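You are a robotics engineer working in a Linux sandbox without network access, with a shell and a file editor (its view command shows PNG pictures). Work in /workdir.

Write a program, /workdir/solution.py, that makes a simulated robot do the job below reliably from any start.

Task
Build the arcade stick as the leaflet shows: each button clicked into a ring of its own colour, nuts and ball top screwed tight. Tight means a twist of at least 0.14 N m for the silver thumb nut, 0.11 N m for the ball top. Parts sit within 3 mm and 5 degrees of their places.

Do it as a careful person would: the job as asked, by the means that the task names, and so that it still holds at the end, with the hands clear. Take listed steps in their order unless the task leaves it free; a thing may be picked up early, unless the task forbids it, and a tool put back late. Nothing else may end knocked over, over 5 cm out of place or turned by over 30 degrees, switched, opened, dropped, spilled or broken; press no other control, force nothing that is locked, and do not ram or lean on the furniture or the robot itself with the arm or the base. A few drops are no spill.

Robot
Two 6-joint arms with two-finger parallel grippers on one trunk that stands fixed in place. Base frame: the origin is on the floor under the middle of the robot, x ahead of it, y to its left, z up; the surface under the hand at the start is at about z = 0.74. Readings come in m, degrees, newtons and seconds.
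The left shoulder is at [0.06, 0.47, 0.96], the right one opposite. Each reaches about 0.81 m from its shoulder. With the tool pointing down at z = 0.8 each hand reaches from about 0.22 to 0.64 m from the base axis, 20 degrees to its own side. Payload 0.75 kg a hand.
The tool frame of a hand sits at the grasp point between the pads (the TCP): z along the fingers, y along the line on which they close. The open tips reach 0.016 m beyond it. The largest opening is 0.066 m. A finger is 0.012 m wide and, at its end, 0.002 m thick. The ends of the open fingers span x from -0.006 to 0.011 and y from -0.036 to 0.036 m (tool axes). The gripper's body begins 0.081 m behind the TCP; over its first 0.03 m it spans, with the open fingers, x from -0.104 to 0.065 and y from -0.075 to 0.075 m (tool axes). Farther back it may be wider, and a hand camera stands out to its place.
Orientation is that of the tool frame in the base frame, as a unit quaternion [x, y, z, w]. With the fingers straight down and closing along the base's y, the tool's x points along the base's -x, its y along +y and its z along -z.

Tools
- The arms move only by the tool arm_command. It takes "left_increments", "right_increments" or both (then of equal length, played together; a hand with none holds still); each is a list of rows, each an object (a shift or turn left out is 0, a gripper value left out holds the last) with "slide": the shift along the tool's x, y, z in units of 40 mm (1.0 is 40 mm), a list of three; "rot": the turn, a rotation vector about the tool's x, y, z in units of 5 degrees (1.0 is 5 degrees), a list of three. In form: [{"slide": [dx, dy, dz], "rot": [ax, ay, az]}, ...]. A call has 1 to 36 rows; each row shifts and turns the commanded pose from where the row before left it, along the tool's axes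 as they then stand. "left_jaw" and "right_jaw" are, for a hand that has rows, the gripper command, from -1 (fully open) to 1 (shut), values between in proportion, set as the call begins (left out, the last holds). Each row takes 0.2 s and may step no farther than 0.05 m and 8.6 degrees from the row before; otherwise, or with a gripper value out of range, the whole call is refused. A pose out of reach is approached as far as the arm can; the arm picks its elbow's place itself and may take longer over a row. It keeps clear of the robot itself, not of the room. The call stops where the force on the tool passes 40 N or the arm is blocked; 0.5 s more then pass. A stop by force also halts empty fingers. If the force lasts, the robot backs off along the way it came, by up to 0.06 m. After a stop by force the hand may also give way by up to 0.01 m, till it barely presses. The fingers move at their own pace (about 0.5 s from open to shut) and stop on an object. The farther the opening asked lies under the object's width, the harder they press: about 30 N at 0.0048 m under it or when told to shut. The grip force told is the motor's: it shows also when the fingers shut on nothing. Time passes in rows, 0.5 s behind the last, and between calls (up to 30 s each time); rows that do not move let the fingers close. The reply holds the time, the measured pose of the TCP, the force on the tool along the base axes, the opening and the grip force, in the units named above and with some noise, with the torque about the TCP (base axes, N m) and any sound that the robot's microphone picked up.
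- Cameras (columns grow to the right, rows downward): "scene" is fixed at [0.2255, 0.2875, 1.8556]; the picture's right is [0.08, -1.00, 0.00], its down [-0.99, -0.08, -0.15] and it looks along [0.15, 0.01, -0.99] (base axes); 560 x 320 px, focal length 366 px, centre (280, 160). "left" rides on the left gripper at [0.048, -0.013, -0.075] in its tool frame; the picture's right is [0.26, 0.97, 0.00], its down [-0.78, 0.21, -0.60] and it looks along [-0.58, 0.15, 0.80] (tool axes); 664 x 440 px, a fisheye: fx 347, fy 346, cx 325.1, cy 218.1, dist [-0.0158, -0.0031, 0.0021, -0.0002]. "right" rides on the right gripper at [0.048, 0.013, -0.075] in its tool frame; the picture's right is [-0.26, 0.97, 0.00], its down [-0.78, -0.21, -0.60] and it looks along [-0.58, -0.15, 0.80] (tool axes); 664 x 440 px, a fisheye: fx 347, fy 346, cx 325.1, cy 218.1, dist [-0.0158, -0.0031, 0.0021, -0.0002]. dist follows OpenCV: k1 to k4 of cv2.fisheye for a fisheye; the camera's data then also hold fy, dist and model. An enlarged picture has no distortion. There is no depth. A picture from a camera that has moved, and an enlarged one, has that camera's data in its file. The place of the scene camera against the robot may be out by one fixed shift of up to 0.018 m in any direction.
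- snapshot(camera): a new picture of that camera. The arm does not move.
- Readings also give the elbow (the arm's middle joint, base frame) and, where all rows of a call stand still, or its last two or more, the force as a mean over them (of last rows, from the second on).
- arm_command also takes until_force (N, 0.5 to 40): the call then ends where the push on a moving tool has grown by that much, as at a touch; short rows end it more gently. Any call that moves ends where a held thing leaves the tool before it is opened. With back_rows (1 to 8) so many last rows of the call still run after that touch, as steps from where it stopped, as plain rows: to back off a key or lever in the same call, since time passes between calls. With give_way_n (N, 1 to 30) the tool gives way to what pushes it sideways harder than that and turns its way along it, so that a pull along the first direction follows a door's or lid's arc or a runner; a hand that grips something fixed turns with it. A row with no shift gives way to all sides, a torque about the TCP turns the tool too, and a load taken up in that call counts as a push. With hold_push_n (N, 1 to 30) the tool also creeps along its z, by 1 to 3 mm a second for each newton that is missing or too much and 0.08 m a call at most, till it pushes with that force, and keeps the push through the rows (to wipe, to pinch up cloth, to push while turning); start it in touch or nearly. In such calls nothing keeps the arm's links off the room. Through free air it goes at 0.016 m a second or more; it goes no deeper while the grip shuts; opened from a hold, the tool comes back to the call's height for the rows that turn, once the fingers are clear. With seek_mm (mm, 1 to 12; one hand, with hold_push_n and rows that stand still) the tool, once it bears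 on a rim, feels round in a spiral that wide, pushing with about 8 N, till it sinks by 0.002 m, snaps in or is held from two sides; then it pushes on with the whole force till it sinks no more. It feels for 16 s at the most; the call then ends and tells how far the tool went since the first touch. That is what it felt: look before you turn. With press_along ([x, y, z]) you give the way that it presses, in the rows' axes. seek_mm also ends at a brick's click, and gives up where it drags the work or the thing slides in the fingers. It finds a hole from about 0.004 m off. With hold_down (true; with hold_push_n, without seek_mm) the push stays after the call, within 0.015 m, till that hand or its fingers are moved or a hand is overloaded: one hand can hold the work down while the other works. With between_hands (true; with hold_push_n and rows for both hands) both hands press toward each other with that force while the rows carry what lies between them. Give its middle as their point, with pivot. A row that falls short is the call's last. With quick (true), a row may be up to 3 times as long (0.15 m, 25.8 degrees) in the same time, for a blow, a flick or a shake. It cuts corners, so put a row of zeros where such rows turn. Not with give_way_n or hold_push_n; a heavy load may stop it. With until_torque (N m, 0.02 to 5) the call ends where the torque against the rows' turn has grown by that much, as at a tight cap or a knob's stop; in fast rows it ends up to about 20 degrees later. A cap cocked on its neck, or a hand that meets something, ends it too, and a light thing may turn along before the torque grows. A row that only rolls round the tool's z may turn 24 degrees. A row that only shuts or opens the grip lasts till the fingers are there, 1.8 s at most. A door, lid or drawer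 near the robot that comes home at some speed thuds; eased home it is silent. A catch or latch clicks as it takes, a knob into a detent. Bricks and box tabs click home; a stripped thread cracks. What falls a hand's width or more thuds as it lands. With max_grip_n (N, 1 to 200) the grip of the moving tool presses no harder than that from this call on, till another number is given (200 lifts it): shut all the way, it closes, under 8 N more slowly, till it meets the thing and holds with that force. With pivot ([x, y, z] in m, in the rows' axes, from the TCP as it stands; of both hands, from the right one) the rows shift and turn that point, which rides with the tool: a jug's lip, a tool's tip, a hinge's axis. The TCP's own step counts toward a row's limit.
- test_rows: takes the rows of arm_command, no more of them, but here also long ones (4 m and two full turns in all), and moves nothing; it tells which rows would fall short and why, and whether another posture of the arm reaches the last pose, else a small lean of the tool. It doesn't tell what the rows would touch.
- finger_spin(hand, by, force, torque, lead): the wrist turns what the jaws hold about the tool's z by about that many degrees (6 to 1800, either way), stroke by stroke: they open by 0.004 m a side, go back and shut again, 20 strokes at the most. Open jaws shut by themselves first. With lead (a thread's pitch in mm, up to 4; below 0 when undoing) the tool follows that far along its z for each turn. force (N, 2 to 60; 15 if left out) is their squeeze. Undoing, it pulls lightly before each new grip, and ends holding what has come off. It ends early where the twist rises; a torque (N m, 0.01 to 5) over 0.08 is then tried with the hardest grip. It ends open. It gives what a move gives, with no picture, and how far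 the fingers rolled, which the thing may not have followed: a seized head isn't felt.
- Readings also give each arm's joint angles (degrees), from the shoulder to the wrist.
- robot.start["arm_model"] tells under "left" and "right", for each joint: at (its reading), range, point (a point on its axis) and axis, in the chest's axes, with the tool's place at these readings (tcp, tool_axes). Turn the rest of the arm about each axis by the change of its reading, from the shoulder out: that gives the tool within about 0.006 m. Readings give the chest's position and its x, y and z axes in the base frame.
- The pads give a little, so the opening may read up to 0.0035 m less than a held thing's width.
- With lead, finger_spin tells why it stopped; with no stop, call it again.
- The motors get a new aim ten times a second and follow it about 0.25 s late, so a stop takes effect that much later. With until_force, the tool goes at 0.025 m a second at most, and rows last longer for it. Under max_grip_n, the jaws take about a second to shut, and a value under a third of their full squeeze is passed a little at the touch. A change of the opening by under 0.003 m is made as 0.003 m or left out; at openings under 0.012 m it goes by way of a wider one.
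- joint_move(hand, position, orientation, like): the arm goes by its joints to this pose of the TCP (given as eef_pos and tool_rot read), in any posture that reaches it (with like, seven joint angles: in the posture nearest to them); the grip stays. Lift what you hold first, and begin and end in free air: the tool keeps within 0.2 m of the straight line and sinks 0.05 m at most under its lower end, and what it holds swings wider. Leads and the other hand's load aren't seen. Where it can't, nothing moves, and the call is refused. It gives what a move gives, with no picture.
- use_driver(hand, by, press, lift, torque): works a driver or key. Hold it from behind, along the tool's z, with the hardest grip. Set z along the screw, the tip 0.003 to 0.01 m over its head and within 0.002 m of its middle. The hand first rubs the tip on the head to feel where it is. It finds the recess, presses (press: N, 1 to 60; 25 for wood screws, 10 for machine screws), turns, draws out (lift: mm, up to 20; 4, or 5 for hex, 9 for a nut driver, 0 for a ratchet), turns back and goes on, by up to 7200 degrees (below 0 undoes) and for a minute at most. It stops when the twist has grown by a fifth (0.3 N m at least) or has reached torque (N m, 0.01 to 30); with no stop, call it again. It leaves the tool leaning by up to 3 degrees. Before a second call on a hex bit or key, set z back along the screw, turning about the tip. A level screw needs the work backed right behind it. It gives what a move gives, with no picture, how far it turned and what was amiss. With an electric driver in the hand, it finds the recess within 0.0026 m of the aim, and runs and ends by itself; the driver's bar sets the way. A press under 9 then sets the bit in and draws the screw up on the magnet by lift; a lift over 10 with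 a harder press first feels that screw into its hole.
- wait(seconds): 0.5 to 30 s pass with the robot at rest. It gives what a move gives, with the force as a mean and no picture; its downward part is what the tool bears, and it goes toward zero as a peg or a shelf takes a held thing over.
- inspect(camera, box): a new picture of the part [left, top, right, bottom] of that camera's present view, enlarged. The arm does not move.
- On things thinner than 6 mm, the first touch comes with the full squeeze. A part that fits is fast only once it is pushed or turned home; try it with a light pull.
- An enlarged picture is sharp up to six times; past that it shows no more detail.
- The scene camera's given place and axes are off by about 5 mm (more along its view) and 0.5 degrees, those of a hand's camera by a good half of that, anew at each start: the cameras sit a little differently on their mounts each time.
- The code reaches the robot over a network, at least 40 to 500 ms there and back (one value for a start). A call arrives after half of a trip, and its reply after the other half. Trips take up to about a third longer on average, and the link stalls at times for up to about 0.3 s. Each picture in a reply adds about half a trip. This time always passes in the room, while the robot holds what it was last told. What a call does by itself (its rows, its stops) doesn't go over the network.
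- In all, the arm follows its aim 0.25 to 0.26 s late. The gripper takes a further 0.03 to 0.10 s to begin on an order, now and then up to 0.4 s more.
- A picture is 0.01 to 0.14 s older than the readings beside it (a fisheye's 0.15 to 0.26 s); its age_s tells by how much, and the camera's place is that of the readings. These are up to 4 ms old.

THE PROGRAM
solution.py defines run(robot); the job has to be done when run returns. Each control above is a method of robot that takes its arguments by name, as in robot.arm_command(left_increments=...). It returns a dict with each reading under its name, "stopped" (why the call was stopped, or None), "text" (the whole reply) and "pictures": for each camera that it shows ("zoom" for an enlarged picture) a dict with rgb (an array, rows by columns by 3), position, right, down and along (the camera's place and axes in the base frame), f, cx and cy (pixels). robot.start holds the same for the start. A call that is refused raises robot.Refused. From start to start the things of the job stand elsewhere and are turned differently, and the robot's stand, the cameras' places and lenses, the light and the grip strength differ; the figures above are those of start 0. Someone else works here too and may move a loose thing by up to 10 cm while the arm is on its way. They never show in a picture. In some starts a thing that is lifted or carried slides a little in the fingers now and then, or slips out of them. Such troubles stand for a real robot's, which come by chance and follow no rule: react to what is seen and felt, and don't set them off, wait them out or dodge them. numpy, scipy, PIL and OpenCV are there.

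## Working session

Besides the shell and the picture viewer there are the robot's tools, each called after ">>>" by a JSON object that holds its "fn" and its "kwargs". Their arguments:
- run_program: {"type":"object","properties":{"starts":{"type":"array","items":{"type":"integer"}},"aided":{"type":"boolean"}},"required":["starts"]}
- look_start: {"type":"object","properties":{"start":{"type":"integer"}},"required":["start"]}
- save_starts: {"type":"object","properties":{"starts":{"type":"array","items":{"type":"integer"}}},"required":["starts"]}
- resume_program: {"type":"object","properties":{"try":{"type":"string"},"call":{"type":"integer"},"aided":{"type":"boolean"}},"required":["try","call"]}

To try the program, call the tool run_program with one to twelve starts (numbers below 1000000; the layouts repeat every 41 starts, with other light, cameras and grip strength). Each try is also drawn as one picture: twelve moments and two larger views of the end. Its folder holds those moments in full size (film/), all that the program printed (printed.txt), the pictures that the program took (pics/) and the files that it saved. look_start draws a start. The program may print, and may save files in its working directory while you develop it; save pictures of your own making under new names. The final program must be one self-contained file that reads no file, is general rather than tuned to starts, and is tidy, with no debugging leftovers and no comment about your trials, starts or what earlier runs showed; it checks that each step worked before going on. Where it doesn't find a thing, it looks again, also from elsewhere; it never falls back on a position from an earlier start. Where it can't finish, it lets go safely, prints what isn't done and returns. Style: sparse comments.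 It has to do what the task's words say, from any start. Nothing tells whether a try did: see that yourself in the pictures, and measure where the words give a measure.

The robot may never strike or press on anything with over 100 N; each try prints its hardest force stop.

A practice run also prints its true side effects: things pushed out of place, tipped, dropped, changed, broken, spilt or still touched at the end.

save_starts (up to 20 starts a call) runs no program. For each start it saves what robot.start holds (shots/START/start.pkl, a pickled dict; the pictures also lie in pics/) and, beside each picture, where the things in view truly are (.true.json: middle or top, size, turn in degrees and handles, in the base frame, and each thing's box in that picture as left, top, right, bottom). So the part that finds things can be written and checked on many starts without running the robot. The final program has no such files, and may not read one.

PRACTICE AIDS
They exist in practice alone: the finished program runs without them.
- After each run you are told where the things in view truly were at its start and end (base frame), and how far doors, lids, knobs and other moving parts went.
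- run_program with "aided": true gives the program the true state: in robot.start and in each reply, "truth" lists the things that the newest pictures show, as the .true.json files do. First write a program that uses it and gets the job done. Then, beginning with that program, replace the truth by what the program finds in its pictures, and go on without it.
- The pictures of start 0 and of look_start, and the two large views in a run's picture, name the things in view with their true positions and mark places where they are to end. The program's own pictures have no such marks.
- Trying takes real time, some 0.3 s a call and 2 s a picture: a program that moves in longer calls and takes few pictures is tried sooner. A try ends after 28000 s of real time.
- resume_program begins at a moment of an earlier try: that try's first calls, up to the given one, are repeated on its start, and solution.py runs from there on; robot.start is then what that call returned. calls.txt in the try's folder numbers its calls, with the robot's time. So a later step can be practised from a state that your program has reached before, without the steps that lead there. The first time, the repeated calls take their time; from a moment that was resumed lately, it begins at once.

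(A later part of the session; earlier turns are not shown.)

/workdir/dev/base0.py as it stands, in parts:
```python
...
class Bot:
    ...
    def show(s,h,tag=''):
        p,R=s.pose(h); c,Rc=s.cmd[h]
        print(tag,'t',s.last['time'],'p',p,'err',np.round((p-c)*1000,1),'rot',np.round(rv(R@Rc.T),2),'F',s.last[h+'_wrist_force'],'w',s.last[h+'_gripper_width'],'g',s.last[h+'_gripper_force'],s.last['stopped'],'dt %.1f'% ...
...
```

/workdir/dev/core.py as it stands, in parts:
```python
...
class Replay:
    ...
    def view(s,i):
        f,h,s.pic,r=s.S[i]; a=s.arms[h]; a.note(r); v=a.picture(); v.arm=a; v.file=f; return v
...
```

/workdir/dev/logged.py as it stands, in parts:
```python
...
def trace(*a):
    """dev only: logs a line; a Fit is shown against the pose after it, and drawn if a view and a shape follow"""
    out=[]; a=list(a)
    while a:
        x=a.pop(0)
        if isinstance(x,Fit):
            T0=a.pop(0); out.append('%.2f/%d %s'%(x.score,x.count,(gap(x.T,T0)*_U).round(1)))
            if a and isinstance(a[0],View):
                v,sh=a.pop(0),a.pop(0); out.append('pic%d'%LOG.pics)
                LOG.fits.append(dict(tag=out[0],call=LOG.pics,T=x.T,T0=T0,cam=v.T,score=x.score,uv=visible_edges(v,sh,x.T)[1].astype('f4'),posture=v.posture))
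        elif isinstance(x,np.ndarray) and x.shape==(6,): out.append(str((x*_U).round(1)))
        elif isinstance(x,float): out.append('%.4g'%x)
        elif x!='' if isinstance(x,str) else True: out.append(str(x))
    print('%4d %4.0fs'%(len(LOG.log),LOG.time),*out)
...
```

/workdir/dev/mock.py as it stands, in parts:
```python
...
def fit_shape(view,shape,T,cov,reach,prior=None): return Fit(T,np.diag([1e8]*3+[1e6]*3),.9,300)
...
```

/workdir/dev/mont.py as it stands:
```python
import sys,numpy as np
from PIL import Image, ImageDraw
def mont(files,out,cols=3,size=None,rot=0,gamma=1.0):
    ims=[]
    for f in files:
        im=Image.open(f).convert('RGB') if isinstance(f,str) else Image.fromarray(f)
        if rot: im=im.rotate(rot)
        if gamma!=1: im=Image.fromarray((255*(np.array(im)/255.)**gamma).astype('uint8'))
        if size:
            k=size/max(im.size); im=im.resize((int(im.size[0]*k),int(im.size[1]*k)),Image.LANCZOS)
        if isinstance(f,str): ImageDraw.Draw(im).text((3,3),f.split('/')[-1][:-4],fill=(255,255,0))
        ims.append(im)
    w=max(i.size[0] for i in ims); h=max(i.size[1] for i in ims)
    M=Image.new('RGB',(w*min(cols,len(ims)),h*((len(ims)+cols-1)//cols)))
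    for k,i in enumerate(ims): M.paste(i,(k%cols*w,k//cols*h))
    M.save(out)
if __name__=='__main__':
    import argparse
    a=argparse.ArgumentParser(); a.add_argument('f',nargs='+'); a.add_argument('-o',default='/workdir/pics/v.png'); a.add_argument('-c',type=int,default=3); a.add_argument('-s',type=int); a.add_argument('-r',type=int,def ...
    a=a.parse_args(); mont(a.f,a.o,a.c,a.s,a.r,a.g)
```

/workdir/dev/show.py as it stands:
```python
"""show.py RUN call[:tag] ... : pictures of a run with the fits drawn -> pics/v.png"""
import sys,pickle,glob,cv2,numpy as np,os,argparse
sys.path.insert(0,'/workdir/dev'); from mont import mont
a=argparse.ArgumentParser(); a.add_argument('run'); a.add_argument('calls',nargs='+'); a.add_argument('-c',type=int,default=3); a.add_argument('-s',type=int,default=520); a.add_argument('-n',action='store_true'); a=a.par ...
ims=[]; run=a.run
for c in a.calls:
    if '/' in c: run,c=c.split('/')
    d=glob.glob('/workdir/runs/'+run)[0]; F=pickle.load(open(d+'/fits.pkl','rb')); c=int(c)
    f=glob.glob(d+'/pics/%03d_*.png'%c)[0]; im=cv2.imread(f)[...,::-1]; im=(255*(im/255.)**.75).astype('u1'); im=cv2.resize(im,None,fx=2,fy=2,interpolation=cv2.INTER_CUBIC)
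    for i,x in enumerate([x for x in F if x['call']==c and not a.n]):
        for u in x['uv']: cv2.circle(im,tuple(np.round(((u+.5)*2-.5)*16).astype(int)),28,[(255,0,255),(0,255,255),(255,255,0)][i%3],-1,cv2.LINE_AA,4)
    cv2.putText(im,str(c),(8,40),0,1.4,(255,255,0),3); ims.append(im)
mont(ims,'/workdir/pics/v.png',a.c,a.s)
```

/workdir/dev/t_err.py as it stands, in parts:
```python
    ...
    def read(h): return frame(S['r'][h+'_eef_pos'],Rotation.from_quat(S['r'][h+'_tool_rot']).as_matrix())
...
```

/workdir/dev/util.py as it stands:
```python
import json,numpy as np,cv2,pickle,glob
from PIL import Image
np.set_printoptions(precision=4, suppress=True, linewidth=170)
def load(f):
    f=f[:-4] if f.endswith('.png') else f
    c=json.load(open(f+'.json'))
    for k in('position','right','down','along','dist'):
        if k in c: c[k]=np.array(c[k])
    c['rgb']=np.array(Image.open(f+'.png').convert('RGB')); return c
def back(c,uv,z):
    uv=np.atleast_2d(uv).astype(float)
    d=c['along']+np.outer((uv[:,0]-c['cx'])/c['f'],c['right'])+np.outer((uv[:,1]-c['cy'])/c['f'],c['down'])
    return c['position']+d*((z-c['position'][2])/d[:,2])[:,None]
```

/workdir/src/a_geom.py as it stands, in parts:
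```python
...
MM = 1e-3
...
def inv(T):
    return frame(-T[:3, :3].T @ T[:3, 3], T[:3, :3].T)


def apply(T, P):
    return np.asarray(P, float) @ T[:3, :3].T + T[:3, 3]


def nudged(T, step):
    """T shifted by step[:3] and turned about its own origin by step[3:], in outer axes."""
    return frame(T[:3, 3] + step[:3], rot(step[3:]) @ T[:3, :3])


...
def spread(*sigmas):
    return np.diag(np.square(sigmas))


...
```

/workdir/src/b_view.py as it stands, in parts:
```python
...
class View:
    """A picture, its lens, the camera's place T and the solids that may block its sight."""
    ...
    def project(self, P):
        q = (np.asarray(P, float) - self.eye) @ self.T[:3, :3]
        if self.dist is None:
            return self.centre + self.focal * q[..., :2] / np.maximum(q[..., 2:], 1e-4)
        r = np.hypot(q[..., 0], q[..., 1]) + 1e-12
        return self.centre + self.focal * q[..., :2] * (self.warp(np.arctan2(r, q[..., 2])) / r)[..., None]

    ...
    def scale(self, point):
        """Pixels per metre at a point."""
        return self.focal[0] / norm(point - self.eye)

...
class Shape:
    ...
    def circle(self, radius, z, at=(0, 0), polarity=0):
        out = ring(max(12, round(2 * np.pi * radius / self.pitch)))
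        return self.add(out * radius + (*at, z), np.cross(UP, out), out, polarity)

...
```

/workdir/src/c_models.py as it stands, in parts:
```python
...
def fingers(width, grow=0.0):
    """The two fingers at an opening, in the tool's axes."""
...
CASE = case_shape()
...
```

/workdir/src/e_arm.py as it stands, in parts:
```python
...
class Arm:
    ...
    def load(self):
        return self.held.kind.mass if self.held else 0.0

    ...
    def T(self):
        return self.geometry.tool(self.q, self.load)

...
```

>>> {"fn": "run_program", "kwargs": {"starts": [0,1,8], "aided": true}}

```text
start 0: the program ran to its end; ended at 70 s after 64 calls; force stops 0; side effects: none; picture: runs/012_start0/film.png
truly, at the start (base frame, m): steel weight middle [0.564, 0.295, 0.756], turned 81.0 degrees; encoder board middle [0.602, 0.475, 0.755], turned 154.0 degrees; lever unit middle [0.562, 0.71, 0.794], turned -85.0 degrees; button panel middle [0.405, 0.628, 0.772], turned -90.0 degrees; dust washer middle [0.57, 0.128, 0.761], turned 90.0 degrees; shaft sleeve middle [0.319, 0.005, 0.762], turned 149.0 degrees; silver thumb nut middle [0.452, 0.157, 0.755], turned -133.0 degrees; silver thumb nut middle [0.485, 0.073, 0.755], turned 90.0 degrees; silver thumb nut middle [0.526, -0.052, 0.755], turned 16.0 degrees; silver thumb nut middle [0.309, -0.088, 0.755], turned 110.0 degrees; red arcade button middle [0.332, 0.071, 0.763], turned 156.0 degrees; red arcade button middle [0.517, 0.024, 0.763], turned -63.0 degrees; yellow arcade button middle [0.318, 0.143, 0.763], turned -155.0 degrees; yellow arcade button middle [0.434, -0.078, 0.763], turned 44.0 degrees; green arcade button middle [0.522, -0.101, 0.763], turned -94.0 degrees; green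 arcade button middle [0.298, 0.25, 0.763], turned -123.0 degrees
truly, at the end (base frame, m): steel weight middle [0.564, 0.295, 0.756], turned 81.0 degrees; encoder board middle [0.602, 0.475, 0.755], turned 154.0 degrees; lever unit middle [0.562, 0.71, 0.794], turned -85.0 degrees; button panel middle [0.405, 0.628, 0.772], turned -90.0 degrees; dust washer middle [0.57, 0.128, 0.761], turned 90.0 degrees; shaft sleeve middle [0.319, 0.005, 0.762], turned 149.0 degrees; silver thumb nut middle [0.452, 0.157, 0.755], turned -133.0 degrees; silver thumb nut middle [0.485, 0.073, 0.755], turned 90.0 degrees; silver thumb nut middle [0.526, -0.052, 0.755], turned 16.0 degrees; silver thumb nut middle [0.309, -0.088, 0.755], turned 110.0 degrees; red arcade button middle [0.332, 0.071, 0.763], turned 156.0 degrees; red arcade button middle [0.517, 0.024, 0.763], turned -63.0 degrees; yellow arcade button middle [0.318, 0.143, 0.763], turned -155.0 degrees; yellow arcade button middle [0.434, -0.078, 0.763], turned 44.0 degrees; green arcade button middle [0.522, -0.101, 0.763], turned -94.0 degrees; green arcade button middle [0.298, 0.25, 0.763], turned -123.0 degrees
tion.py", line 1326, in test
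    b.calibrate(R); trace('case',gap(b.case.T,frame(PC))); shift=b.case.T[:3,3]-PC
    ~~~~~~~~~~~^^^
  File "solution.py", line 1063, in calibrate
    raise Trouble(f"the {arm.hand} arm could not be calibrated")
<run_path>.Trouble: the right arm could not be calibrated

real 92 s, sim 70 s

start 1: the program ran to its end; ended at 93 s after 67 calls; force stops 0; side effects: none; picture: runs/012_start1/film.png
truly, at the start (base frame, m): steel weight middle [0.589, 0.216, 0.756], turned -124.0 degrees; encoder board middle [0.612, 0.398, 0.755], turned -1.0 degrees; lever unit middle [0.551, 0.694, 0.794], turned 77.0 degrees; button panel middle [0.405, 0.628, 0.772], turned -90.0 degrees; dust washer middle [0.57, 0.128, 0.761], turned 90.0 degrees; shaft sleeve middle [0.563, 0.057, 0.762], turned 54.0 degrees; silver thumb nut middle [0.327, 0.172, 0.755], turned -27.0 degrees; silver thumb nut middle [0.518, 0.084, 0.755], turned -25.0 degrees; silver thumb nut middle [0.581, -0.092, 0.755], turned 155.0 degrees; silver thumb nut middle [0.525, -0.007, 0.755], turned -79.0 degrees; red arcade button middle [0.436, 0.081, 0.763], turned 102.0 degrees; red arcade button middle [0.338, -0.05, 0.763], turned -18.0 degrees; yellow arcade button middle [0.356, -0.143, 0.756], turned -11.0 degrees; yellow arcade button middle [0.465, 0.024, 0.763], turned 84.0 degrees; green arcade button middle [0.59, 0.014, 0.763], turned -5.0 degrees; green arcade button middle [0.276, 0.068, 0.756], turned -93.0 degrees
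truly, at the end (base frame, m): steel weight middle [0.589, 0.216, 0.756], turned -124.0 degrees; encoder board middle [0.48, 0.28, 0.769], turned -88.0 degrees; lever unit middle [0.551, 0.694, 0.794], turned 77.0 degrees; button panel middle [0.405, 0.628, 0.772], turned -90.0 degrees; dust washer middle [0.57, 0.128, 0.761], turned 90.0 degrees; shaft sleeve middle [0.563, 0.057, 0.762], turned 54.0 degrees; silver thumb nut middle [0.327, 0.172, 0.755], turned -27.0 degrees; silver thumb nut middle [0.518, 0.084, 0.755], turned -25.0 degrees; silver thumb nut middle [0.581, -0.092, 0.755], turned 155.0 degrees; silver thumb nut middle [0.525, -0.007, 0.755], turned -79.0 degrees; red arcade button middle [0.436, 0.081, 0.763], turned 102.0 degrees; red arcade button middle [0.338, -0.05, 0.763], turned -18.0 degrees; yellow arcade button middle [0.356, -0.143, 0.756], turned -11.0 degrees; yellow arcade button middle [0.465, 0.024, 0.763], turned 84.0 degrees; green arcade button middle [0.59, 0.014, 0.763], turned -5.0 degrees; green arcade button middle [0.276, 0.068, 0.756], turned -93.0 degrees
y: test(r)
         ~~~~^^^
  File "solution.py", line 1342, in test
    b.locate(arm,part); trace('placed',gap(part.T,pose))
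    ~~~~~~~~^^^^^^^^^^
  File "solution.py", line 1084, in locate
    raise Trouble(f"the {kind.name} is not where it was")
<run_path>.Trouble: the board is not where it was

real 111 s, sim 93 s

start 8: the program ran to its end; ended at 103 s after 74 calls; force stops 0; side effects: none; picture: runs/012_start8/film.png
truly, at the start (base frame, m): steel weight middle [0.544, 0.086, 0.756], turned -141.0 degrees; encoder board middle [0.563, 0.386, 0.755], turned 17.0 degrees; lever unit middle [0.493, 0.458, 0.794], turned -93.0 degrees; button panel middle [0.355, 0.428, 0.772], turned -90.0 degrees; dust washer middle [0.52, -0.072, 0.761], turned 90.0 degrees; shaft sleeve middle [0.42, -0.144, 0.762], turned 164.0 degrees; silver thumb nut middle [0.408, -0.036, 0.755], turned 2.0 degrees; silver thumb nut middle [0.486, -0.12, 0.755], turned -45.0 degrees; silver thumb nut middle [0.541, -0.217, 0.755], turned -169.0 degrees; silver thumb nut middle [0.549, -0.141, 0.755], turned -27.0 degrees; red arcade button middle [0.349, -0.13, 0.763], turned -8.0 degrees; red arcade button middle [0.353, -0.182, 0.763], turned -13.0 degrees; yellow arcade button middle [0.272, 0.064, 0.763], turned 80.0 degrees; yellow arcade button middle [0.423, -0.229, 0.763], turned -157.0 degrees; green arcade button middle [0.284, -0.254, 0.763], turned -156.0 degrees; green arcade button middle [0.528, -0.34, 0.756], turned 39.0 degrees
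truly, at the end (base frame, m): steel weight middle [0.544, 0.086, 0.756], turned -141.0 degrees; encoder board middle [0.413, 0.089, 0.769], turned -90.0 degrees; lever unit middle [0.493, 0.458, 0.794], turned -93.0 degrees; button panel middle [0.355, 0.428, 0.772], turned -90.0 degrees; dust washer middle [0.52, -0.072, 0.761], turned 90.0 degrees; shaft sleeve middle [0.42, -0.144, 0.762], turned 164.0 degrees; silver thumb nut middle [0.408, -0.036, 0.755], turned 2.0 degrees; silver thumb nut middle [0.486, -0.12, 0.755], turned -45.0 degrees; silver thumb nut middle [0.541, -0.217, 0.755], turned -169.0 degrees; silver thumb nut middle [0.549, -0.141, 0.755], turned -27.0 degrees; red arcade button middle [0.349, -0.13, 0.763], turned -8.0 degrees; red arcade button middle [0.353, -0.182, 0.763], turned -13.0 degrees; yellow arcade button middle [0.272, 0.064, 0.763], turned 80.0 degrees; yellow arcade button middle [0.423, -0.229, 0.763], turned -157.0 degrees; green arcade button middle [0.284, -0.254, 0.763], turned -156.0 degrees; green arcade button middle [0.528, -0.34, 0.756], turned 39.0 degrees
y: test(r)
         ~~~~^^^
  File "solution.py", line 1342, in test
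    b.locate(arm,part); trace('placed',gap(part.T,pose))
    ~~~~~~~~^^^^^^^^^^
  File "solution.py", line 1084, in locate
    raise Trouble(f"the {kind.name} is not where it was")
<run_path>.Trouble: the board is not where it was

real 125 s, sim 103 s
```

```bash
cd /workdir; for s in 0 8; do echo == $s; cut -c1-130 runs/012_start$s/log.txt | grep -v -e '^ *File' -e '~~~' | head -52; done
```

```text
== 0
   3    4s fingers left 0.70/204 [ 0.1 -1.5 -3.3  0.   0.1 -0.1]
   3    4s rough 0.53/460 [ -0.7 114.6  -6.4   3.3  -0.3   1.9] pic3
   4    4s case 0.61/460 [ -0.2 112.5  -0.6   1.1  -4.6   1.9] pic4
   6    7s fingers left 0.85/204 [-0.1  0.   0.  -0.   0.1 -0.1]
   7    7s sight left span 25 0.80/684 [  2.9 -14.1   3.9  -2.2   4.1   1.2] pic7
   9   11s fingers left 0.73/204 [-0.1  0.2  0.3  0.1 -0.  -0. ]
  10   11s sight left span 29 0.62/785 [22.4 -7.3  6.9 -1.4  1.  -0.1] pic10
  12   17s sight left span 11 0.31/684 [ 5.2 -2.7 -1.4  0.6 -1.3 -0.3] pic12
  14   19s sight left span 10 0.26/684 [ 4.1 -1.3 -3.1  0.4 -1.   0.1] pic14
  16   21s sight left span 12 0.75/686 [ 5.4 -4.3  1.9 -0.5 -1.  -0.2] pic16
  18   24s sight left span 7 0.78/799 [-1.1 -0.7 -2.7  0.   0.3  0. ] pic18
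  20   27s sight left span 4 0.79/650 [ 0.9 -0.8 -0.2 -0.1  0.4  0. ] pic20
  22   28s sight left span 3 0.78/622 [ 0.5  0.3 -0.2 -0.2  0.4  0. ] pic22
  24   30s sight left span 3 0.77/641 [-0.2 -0.2  0.5 -0.2  0.3 -0.1] pic24
  24   30s case [-6.5 -2.2  1.3  0.  -0.  -0.3]
  27   36s fingers right 0.85/204 [ 0.1 -2.7 -1.5 -0.3  0.1  0.1]
  28   36s sight right span 203 0.32/854 [ 0.4 16.8 10.6  0.3  0.7 -1.4] pic28
  30   38s fingers right 0.88/204 [ 0.  -0.1  0.1 -0.1  0.1  0.2]
  31   38s sight right span 176 0.20/776 [20.1 25.3 -3.2  0.3 -1.2 -2.7] pic31
  33   40s fingers right 0.86/204 [ 0.   0.   0.  -0.   0.1  0.1]
  34   40s sight right span 177 0.19/776 [11.  16.4  2.3 -0.6 -0.3 -3.6] pic34
  36   42s fingers right 0.75/204 [ 0.1 -0.   0.1 -0.1  0.   0.2]
  37   42s sight right span 193 0.33/767 [12.  13.2 11.2  0.3  0.8 -2.9] pic37
  39   45s fingers right 0.81/204 [ 0.1  0.  -0.  -0.1  0.   0.1]
  40   45s sight right span 192 0.32/767 [11.5 19.6  5.9 -0.6  0.3 -3. ] pic40
  42   47s fingers right 0.86/204 [ 0.  -0.   0.  -0.  -0.1  0.1]
  43   47s sight right span 193 0.34/771 [14.1  9.6 12.3  0.5  0.9 -3. ] pic43
  45   50s fingers right 0.93/204 [ 0.   0.   0.  -0.  -0.1  0. ]
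  46   50s sight right span 178 0.28/779 [16.7 16.3  2.2  1.1  0.7 -2.8] pic46
  48   52s fingers right 0.89/204 [-0. -0. -0. -0.  0. -0.]
  49   52s sight right span 194 0.28/847 [ 4.2 22.4  0.8 -0.2 -2.  -3.1] pic49
  51   55s fingers right 0.81/204 [ 0.  -0.   0.  -0.1  0.  -0. ]
  52   55s sight right span 191 0.25/770 [ 6.8 19.3  4.1  0.1 -0.1 -3.9] pic52
  54   58s fingers right 0.86/204 [-0.  -0.1  0.1  0.  -0.1  0. ]
  55   58s sight right span 177 0.61/744 [ 9.8  5.7  9.   1.7  2.  -2.7] pic55
  57   61s fingers right 0.89/204 [-0.  -0.   0.  -0.1  0.1 -0. ]
  58   61s sight right span 38 0.58/791 [-6.6  6.1  6.3  0.6 -0.1  1.3] pic58
  60   64s sight right span 15 0.42/771 [ 0.7 -5.5 -5.9  0.  -0.8  0.6] pic60
  62   67s sight right span 15 0.57/786 [ 2.1  2.4  5.5  0.3 -0.8  0.2] pic62
  64   70s sight right span 7 0.31/835 [-0.5  0.5  3.4  0.4 -0.5  0.3] pic64
Traceback (most recent call last):
<run_path>.Trouble: the right arm could not be calibrated

== 8
   3    4s fingers left 0.74/204 [-1.3  1.2 -6.2 -0.   0.2 -0. ]
   3    4s rough 0.35/661 [-45.4 -67.5 -16.9   2.    2.4  -0.3] pic3
   4    4s case 0.70/677 [-44.1 -66.6 -10.5   4.9  -1.   -0.2] pic4
   6    8s fingers left 0.84/204 [-0.  -0.  -0.1 -0.   0.   0. ]
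   7    8s sight left span 23 0.63/684 [-1.7 -0.6  1.9 -0.6  0.4  0.1] pic7
   9   12s fingers left 0.57/204 [-0.   0.1  0.1  0.   0.1  0. ]
  10   12s sight left span 26 0.53/679 [-8.1 -1.1 -3.9  0.2 -0.3 -0.1] pic10
  12   16s sight left span 9 0.66/799 [-0.7 -0.9 -0.8 -0.4  0.2 -0. ] pic12
  14   20s sight left span 5 0.65/647 [-1.4 -1.1 -0.3 -0.1  0.1 -0. ] pic14
  16   23s sight left span 4 0.65/617 [-0.5  0.1  0.3 -0.1 -0.2 -0. ] pic16
  18   26s sight left span 4 0.63/615 [-0.4  0.5 -0.5 -0.2 -0.  -0.2] pic18
  20   28s sight left span 4 0.56/868 [ 1.  -0.3  0.4 -0.2 -0.   0.1] pic20
  20   28s case [-8.2 -7.5  0.5  0.   0.  -0.6]
  23   36s fingers right 0.94/206 [-0.8  0.2  4.8 -0.2  0.2  0.1]
  24   36s sight right span 154 0.76/793 [ 2.8  2.4 -2.   0.3  2.5 -0.5] pic24
  26   41s fingers right 0.70/206 [ 0.   0.2 -0.2  0.1 -0.1 -0.1]
  27   41s sight right span 47 0.41/772 [-1.   8.4  5.4  1.2 -0.2 -0.4] pic27
  29   44s fingers right 0.80/206 [ 0.   0.1 -0.   0.1 -0.1 -0. ]
  30   44s sight right span 43 0.50/772 [-0.8  6.8  5.5  1.  -0.1 -0.2] pic30
  32   48s sight right span 20 0.53/801 [ 2.1  1.9  2.7  0.  -0.1 -0.2] pic32
  34   51s sight right span 5 0.31/868 [-0.1 -0.7 -0.5 -0.3  0.3  0. ] pic34
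  36   53s sight right span 5 0.77/675 [-2.3 -1.2 -1.8 -0.   0.4  0.1] pic36
  38   57s sight right span 4 0.82/795 [-0.2 -0.4 -0.6 -0.  -0.  -0. ] pic38
  40   59s sight right span 3 0.70/803 [-0.3  0.5  0.2  0.   0.2  0. ] pic40
  42   61s sight right span 3 0.82/665 [-0.5 -0.   0.5 -0.  -0.  -0. ] pic42
  42   61s case [-2.6 -1.2  1.5 -0.   0.   0.2]
  43   61s route board left 0 [0.4235 0.0859 0.7572] 0.01471
  46   68s locate board 0.57/697 [ 3.4  0.3 -0.   0.  -0.2 -0.1] pic46
  51   75s grasp [ 0.4 -0.3 -0.5  0.1 -0.1  0. ] opening 0.026
  52   76s width 0.0129
  54   78s grip board 0.45/689 [ 0.2  0.2 -0.2 -0.3 -0.2 -0.4] pic54
  56   84s grip board 0.41/689 [-0.   0.   0.4  0.   0.  -0.3] pic56
  56   84s sight left span 3 0.65/92 [-1.  -1.   0.6  0.3 -0.3  0.2] pic56
  60   89s offer True [-0.3  0.1  6.4  0.2  0.6  0.3]
  61   89s grip board 0.43/689 [-0.1  0.1  0.1  0.1  0.2 -0. ] pic61
  61   89s sight left span 3 0.71/79 [-0.7 -0.7  0.7  0.2 -0.3  0.2] pic61
  68   96s offer False [ 0.5 -0.8  3.8  0.1  0.1  0.1]
  69   98s lower [-0.3  0.6  6.6 -0.1 -0.1  0.2] [-1.7, 2.1, 11.3] None
  74  103s locate board 0.16/626 [-5.8  1.7  0.8 -0.1 -0.1 -0.7] pic74
Traceback (most recent call last):
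<run_path>.Trouble: the board is not where it was
```

```bash
cd /workdir; python3 dev/show.py 012_start8 61 70 74 012_start0/12 28 55 -s 560
```

```text
Traceback (most recent call last):
  File "/workdir/dev/show.py", line 9, in <module>
    f=glob.glob(d+'/pics/%03d_*.png'%c)[0]; im=cv2.imread(f)[...,::-1]; im=(255*(im/255.)**.75).astype('u1'); im=cv2.resize(im,None,fx=2,fy=2,interpolation=cv2.INTER_CUBIC)
      ~~~~~~~~~~~~~~~~~~~~~~~~~~~~~~~~~^^^
IndexError: list index out of range
```

View /workdir/pics/v.png

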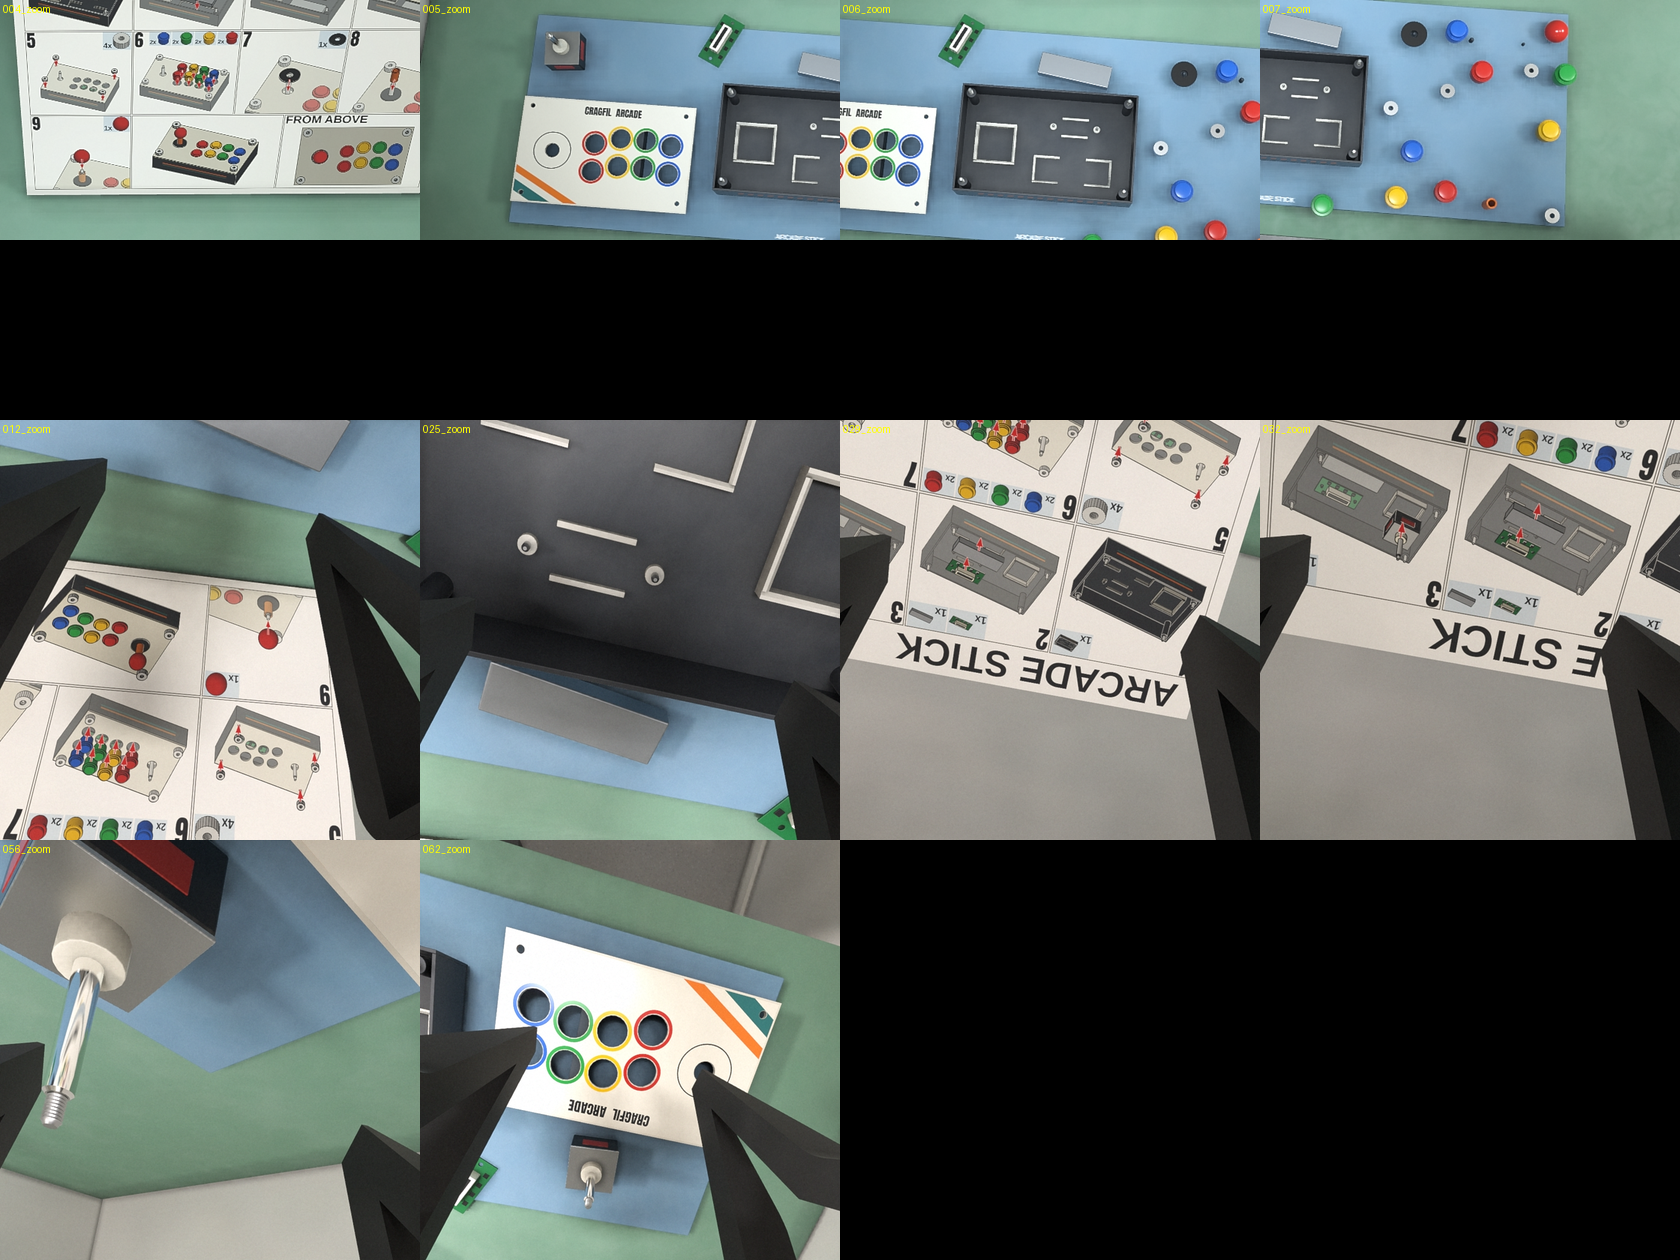

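```bash
cd /workdir; python3 - <<'E'
p='dev/show.py'; s=open(p).read()
s=s.replace("f=glob.glob(d+'/pics/%03d_*.png'%c)[0];","L=pickle.load(open(d+'/log.pkl','rb')); f=sorted((f for f in glob.glob(d+'/pics/*.png') if '/000_' not in f),key=lambda f:int(f.split('/')[-1].split('_')[0]))[sum(bool(x[3]) for x in L[:c])-1];")
s=s.replace("ims=[]; run","os.system('rm -f /workdir/pics/v.png'); ims=[]; run")
open(p,'w').write(s)
E
ls runs/012_start8/pics/*.png | xargs -n1 basename | tail -8 | tr '\n' ' '; python3 dev/show.py 012_start8 61 70 74 012_start0/12 28 55 -s 560
```

```text
051_zoom.png 052_scene.png 056_zoom.png 065_left.png 068_left.png 074_left.png 084_left.png 089_zoom.png 
```

View /workdir/pics/v.png

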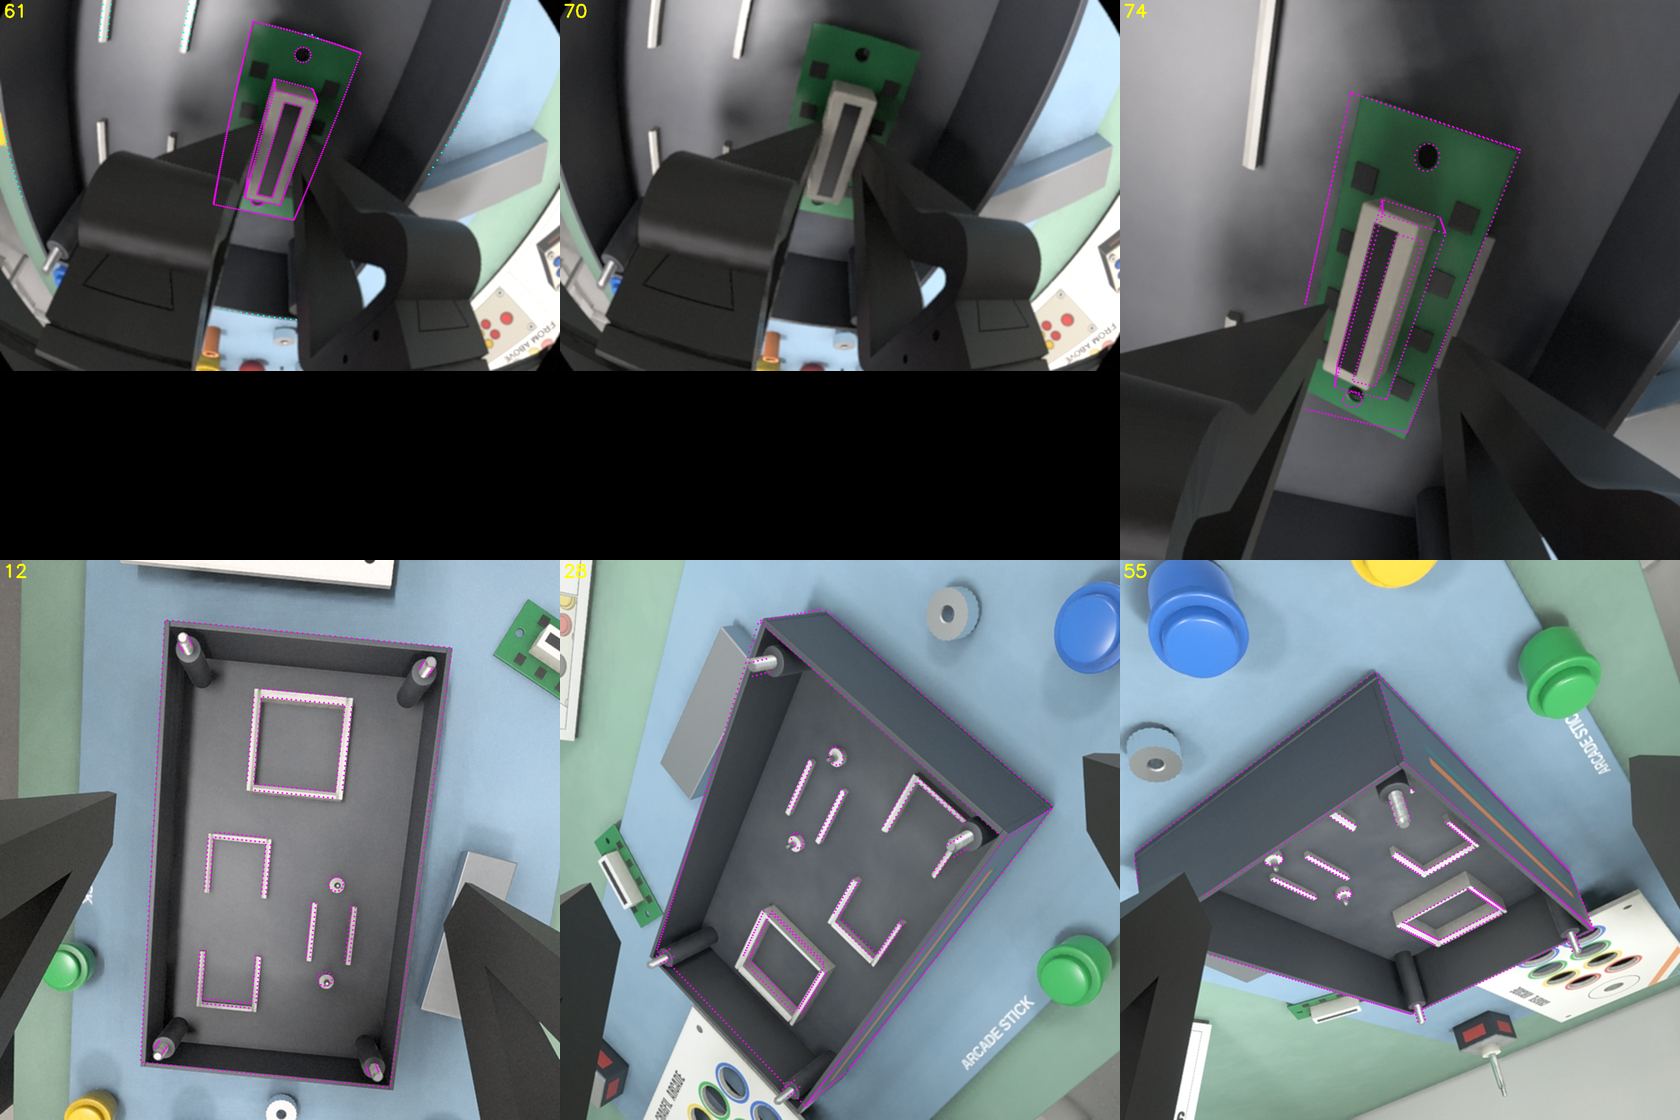

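```bash
cd /workdir; cat >> dev/core.py <<'E'
_cache={}
def runlog(run):
    if run not in _cache:
        d=_g.glob('/workdir/runs/'+run)[0]; L=pickle.load(open(d+'/log.pkl','rb'))
        F=sorted((f for f in _g.glob(d+'/pics/*.png') if '/000_' not in f),key=lambda f:int(f.split('/')[-1].split('_')[0]))
        _cache[run]=L,dict(zip([i+1 for i,x in enumerate(L) if x[3]],F)),pickle.load(open(d+'/fits.pkl','rb'))
    return _cache[run]
def fitview(run,x):
    """the view of a traced fit, with the fingers as blockers"""
    L,F,_=runlog(run); c=x['call']; hand=L[c-1][1]['camera']; v=View(load(F[c]),x['cam'])
    v.width=next(r[hand+'_gripper_width'] for _,_,r,_ in L[c-1::-1] if hand+'_gripper_width' in r); v.hand=hand; v.posture=x['posture']
    if 'tool' in x: v.tool=x['tool']; v.blockers=[(fingers(v.width,.7),v.tool)]
    return v
E
python3 - <<'E'
p='/workdir/dev/logged.py'; s=open(p).read()
s=s.replace("posture=v.posture))","posture=v.posture,what=str(out[1]),**({'tool':v.blockers[0][1]} if v.blockers else {})))"); open(p,'w').write(s)
E
cat > dev/fit1.py <<'E'
from core import *
import time
rng=np.random.default_rng(0)
def polish(view,shape,fit,cov,prior,good=0.72,tries=8):
    rng=np.random.default_rng(1); scale=view.scale(fit.T[:3,3]); n=0
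    for _ in range(tries):
        if fit.score>good or not fit.count: break
        C=np.linalg.inv(fit.information+np.linalg.inv(cov)); step=np.linalg.cholesky(C)@rng.normal(size=6)
        P=apply(fit.T,shape.samples[::7,:3]); move=np.sqrt(np.mean(np.sum((view.project(apply(nudged(fit.T,step),shape.samples[::7,:3]))-view.project(P))**2,1)))/scale
        f=fit_shape(view,shape,nudged(fit.T,step*0.003/move),cov,0.004,prior); n+=1
        if f.score>fit.score: fit=f
    return fit
res=[]
for run in('012_start0','012_start8','012_start1'):
    for x in runlog(run)[2]:
        if x['tag']!='sight' or runlog(run)[0][x['call']-1][0]!='inspect': continue
        v=fitview(run,x); cov=spread(.02,.02,.02,.07,.07,.1); t=time.time()
        f=fit_shape(v,CASE,x['T'],cov,0.005); f2=fit_shape(v,CASE,f.T,cov,0.005); f3=polish(v,CASE,f2,cov,x['T'])
        res.append((x['score'],f.score,f2.score,f3.score,time.time()-t))
res=np.array(res); print(res[res[:,0]<.55].round(2)); print(len(res),res.mean(0))
E
cd dev; python3 fit1.py
```

```text
[[0.31 0.78 0.78 0.78 0.1 ]
 [0.26 0.47 0.47 0.47 0.43]
 [0.32 0.37 0.6  0.6  0.49]
 [0.2  0.2  0.2  0.25 0.46]
 [0.19 0.19 0.18 0.24 0.46]
 [0.33 0.33 0.55 0.55 0.46]
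 [0.32 0.32 0.32 0.54 0.45]
 [0.34 0.56 0.54 0.55 0.47]
 [0.28 0.33 0.39 0.59 0.44]
 [0.28 0.29 0.28 0.62 0.49]
 [0.25 0.25 0.25 0.54 0.46]
 [0.42 0.41 0.42 0.46 0.45]
 [0.31 0.58 0.58 0.58 0.47]
 [0.53 0.53 0.53 0.53 0.43]
 [0.41 0.5  0.5  0.5  0.45]
 [0.5  0.5  0.5  0.5  0.47]
 [0.53 0.53 0.53 0.53 0.47]
 [0.31 0.42 0.43 0.71 0.48]
 [0.54 0.54 0.54 0.55 0.46]
 [0.49 0.48 0.48 0.48 0.47]
 [0.55 0.55 0.55 0.55 0.45]
 [0.55 0.55 0.55 0.55 0.46]]
53 [0.553  0.5764 0.5855 0.6145 0.3737]
```

```bash
cd /workdir/dev; cat > /tmp/a.py <<'E'
from core import *
ims=[]
for run in('012_start8','012_start1'):
    L,F,fits=runlog(run)
    x=[x for x in fits if x['tag']=='sight'][-1]; g=[x for x in fits if x['tag']=='grip'][-1]
    v=fitview(run,x); pin=apply(x['T'],np.array([[34,-73,15],[34,-7,15],[34,-73,7.7],[34,-7,7.7]])*MM); uv=v.project(pin); print(uv.round(1))
    k=0 if uv[0,1]<uv[1,1] else 1
    for c in (x['call'],sorted(F)[-2]):
        im=load(F[c])['rgb']; u=uv[k].round().astype(int); im=cv2.resize((255*(im[max(u[1]-45,0):u[1]+35,u[0]-40:u[0]+40]/255.)**.5).astype('u1'),None,fx=5,fy=5,interpolation=cv2.INTER_CUBIC)
        if c==x['call']:
            for j in(k,k+2): cv2.circle(im,tuple(((uv[j]-[u[0]-40,max(u[1]-45,0)]+.5)*5).astype(int)),3,(255,0,255),-1)
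        ims.append(im)
mont(ims,'../pics/v.png',4)
E
PYTHONPATH=. python3 /tmp/a.py; tail -22 ../runs/012_start1/log.txt | cut -c1-120 | head -16
```

```text
  46   68s grasp [-0.6  0.2 -1.  -0.1  0.4 -0.1] opening 0.026
  47   70s width 0.0129
  49   71s grip board 0.44/689 [-1.3 -0.  -0.5  0.  -0.2 -0.2] pic49
  51   76s grip board 0.37/689 [-0.  -0.1  0.3  0.2  0.4  0.3] pic51
  51   76s sight left span 4 0.50/72 [ 0.3 -0.  -0.8 -0.1  0.4 -0. ] pic51
  53   79s offer True [0.6 0.4 5.5 0.  0.1 0.3]
  54   79s grip board 0.39/689 [-0.  -0.  -0.1  0.1  0.1  0. ] pic54
  54   79s sight left span 3 0.57/65 [ 0.2 -0.5 -0.1  0.1  0.2  0.1] pic54
  61   86s offer False [ 2.  -0.8  3.  -0.4 -0.9 -0. ]
  62   88s lower [ 2.8 -1.5  7.7 -0.8 -1.5 -0. ] [-3.9, 2.2, 17.1] None
  67   93s locate board 0.25/619 [ 2.9 -4.4  0.1 -0.1 -0.1  1.4] pic67
Traceback (most recent call last):
  File "solution.py", line 1308, in run
    try: test(r)
         ~~~~^^^
  File "solution.py", line 1342, in testTraceback (most recent call last):
  File "/tmp/a.py", line 1, in <module>
    from core import *
  File "/workdir/dev/core.py", line 3, in <module>
    exec(compile(open(_f).read(),_f,'exec'))
    ~~~~^^^^^^^^^^^^^^^^^^^^^^^^^^^^^^^^^^^^
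  File "/workdir/src/a_geom.py", line 5, in <module>
    import cv2
ModuleNotFoundError: No module named 'cv2'
```

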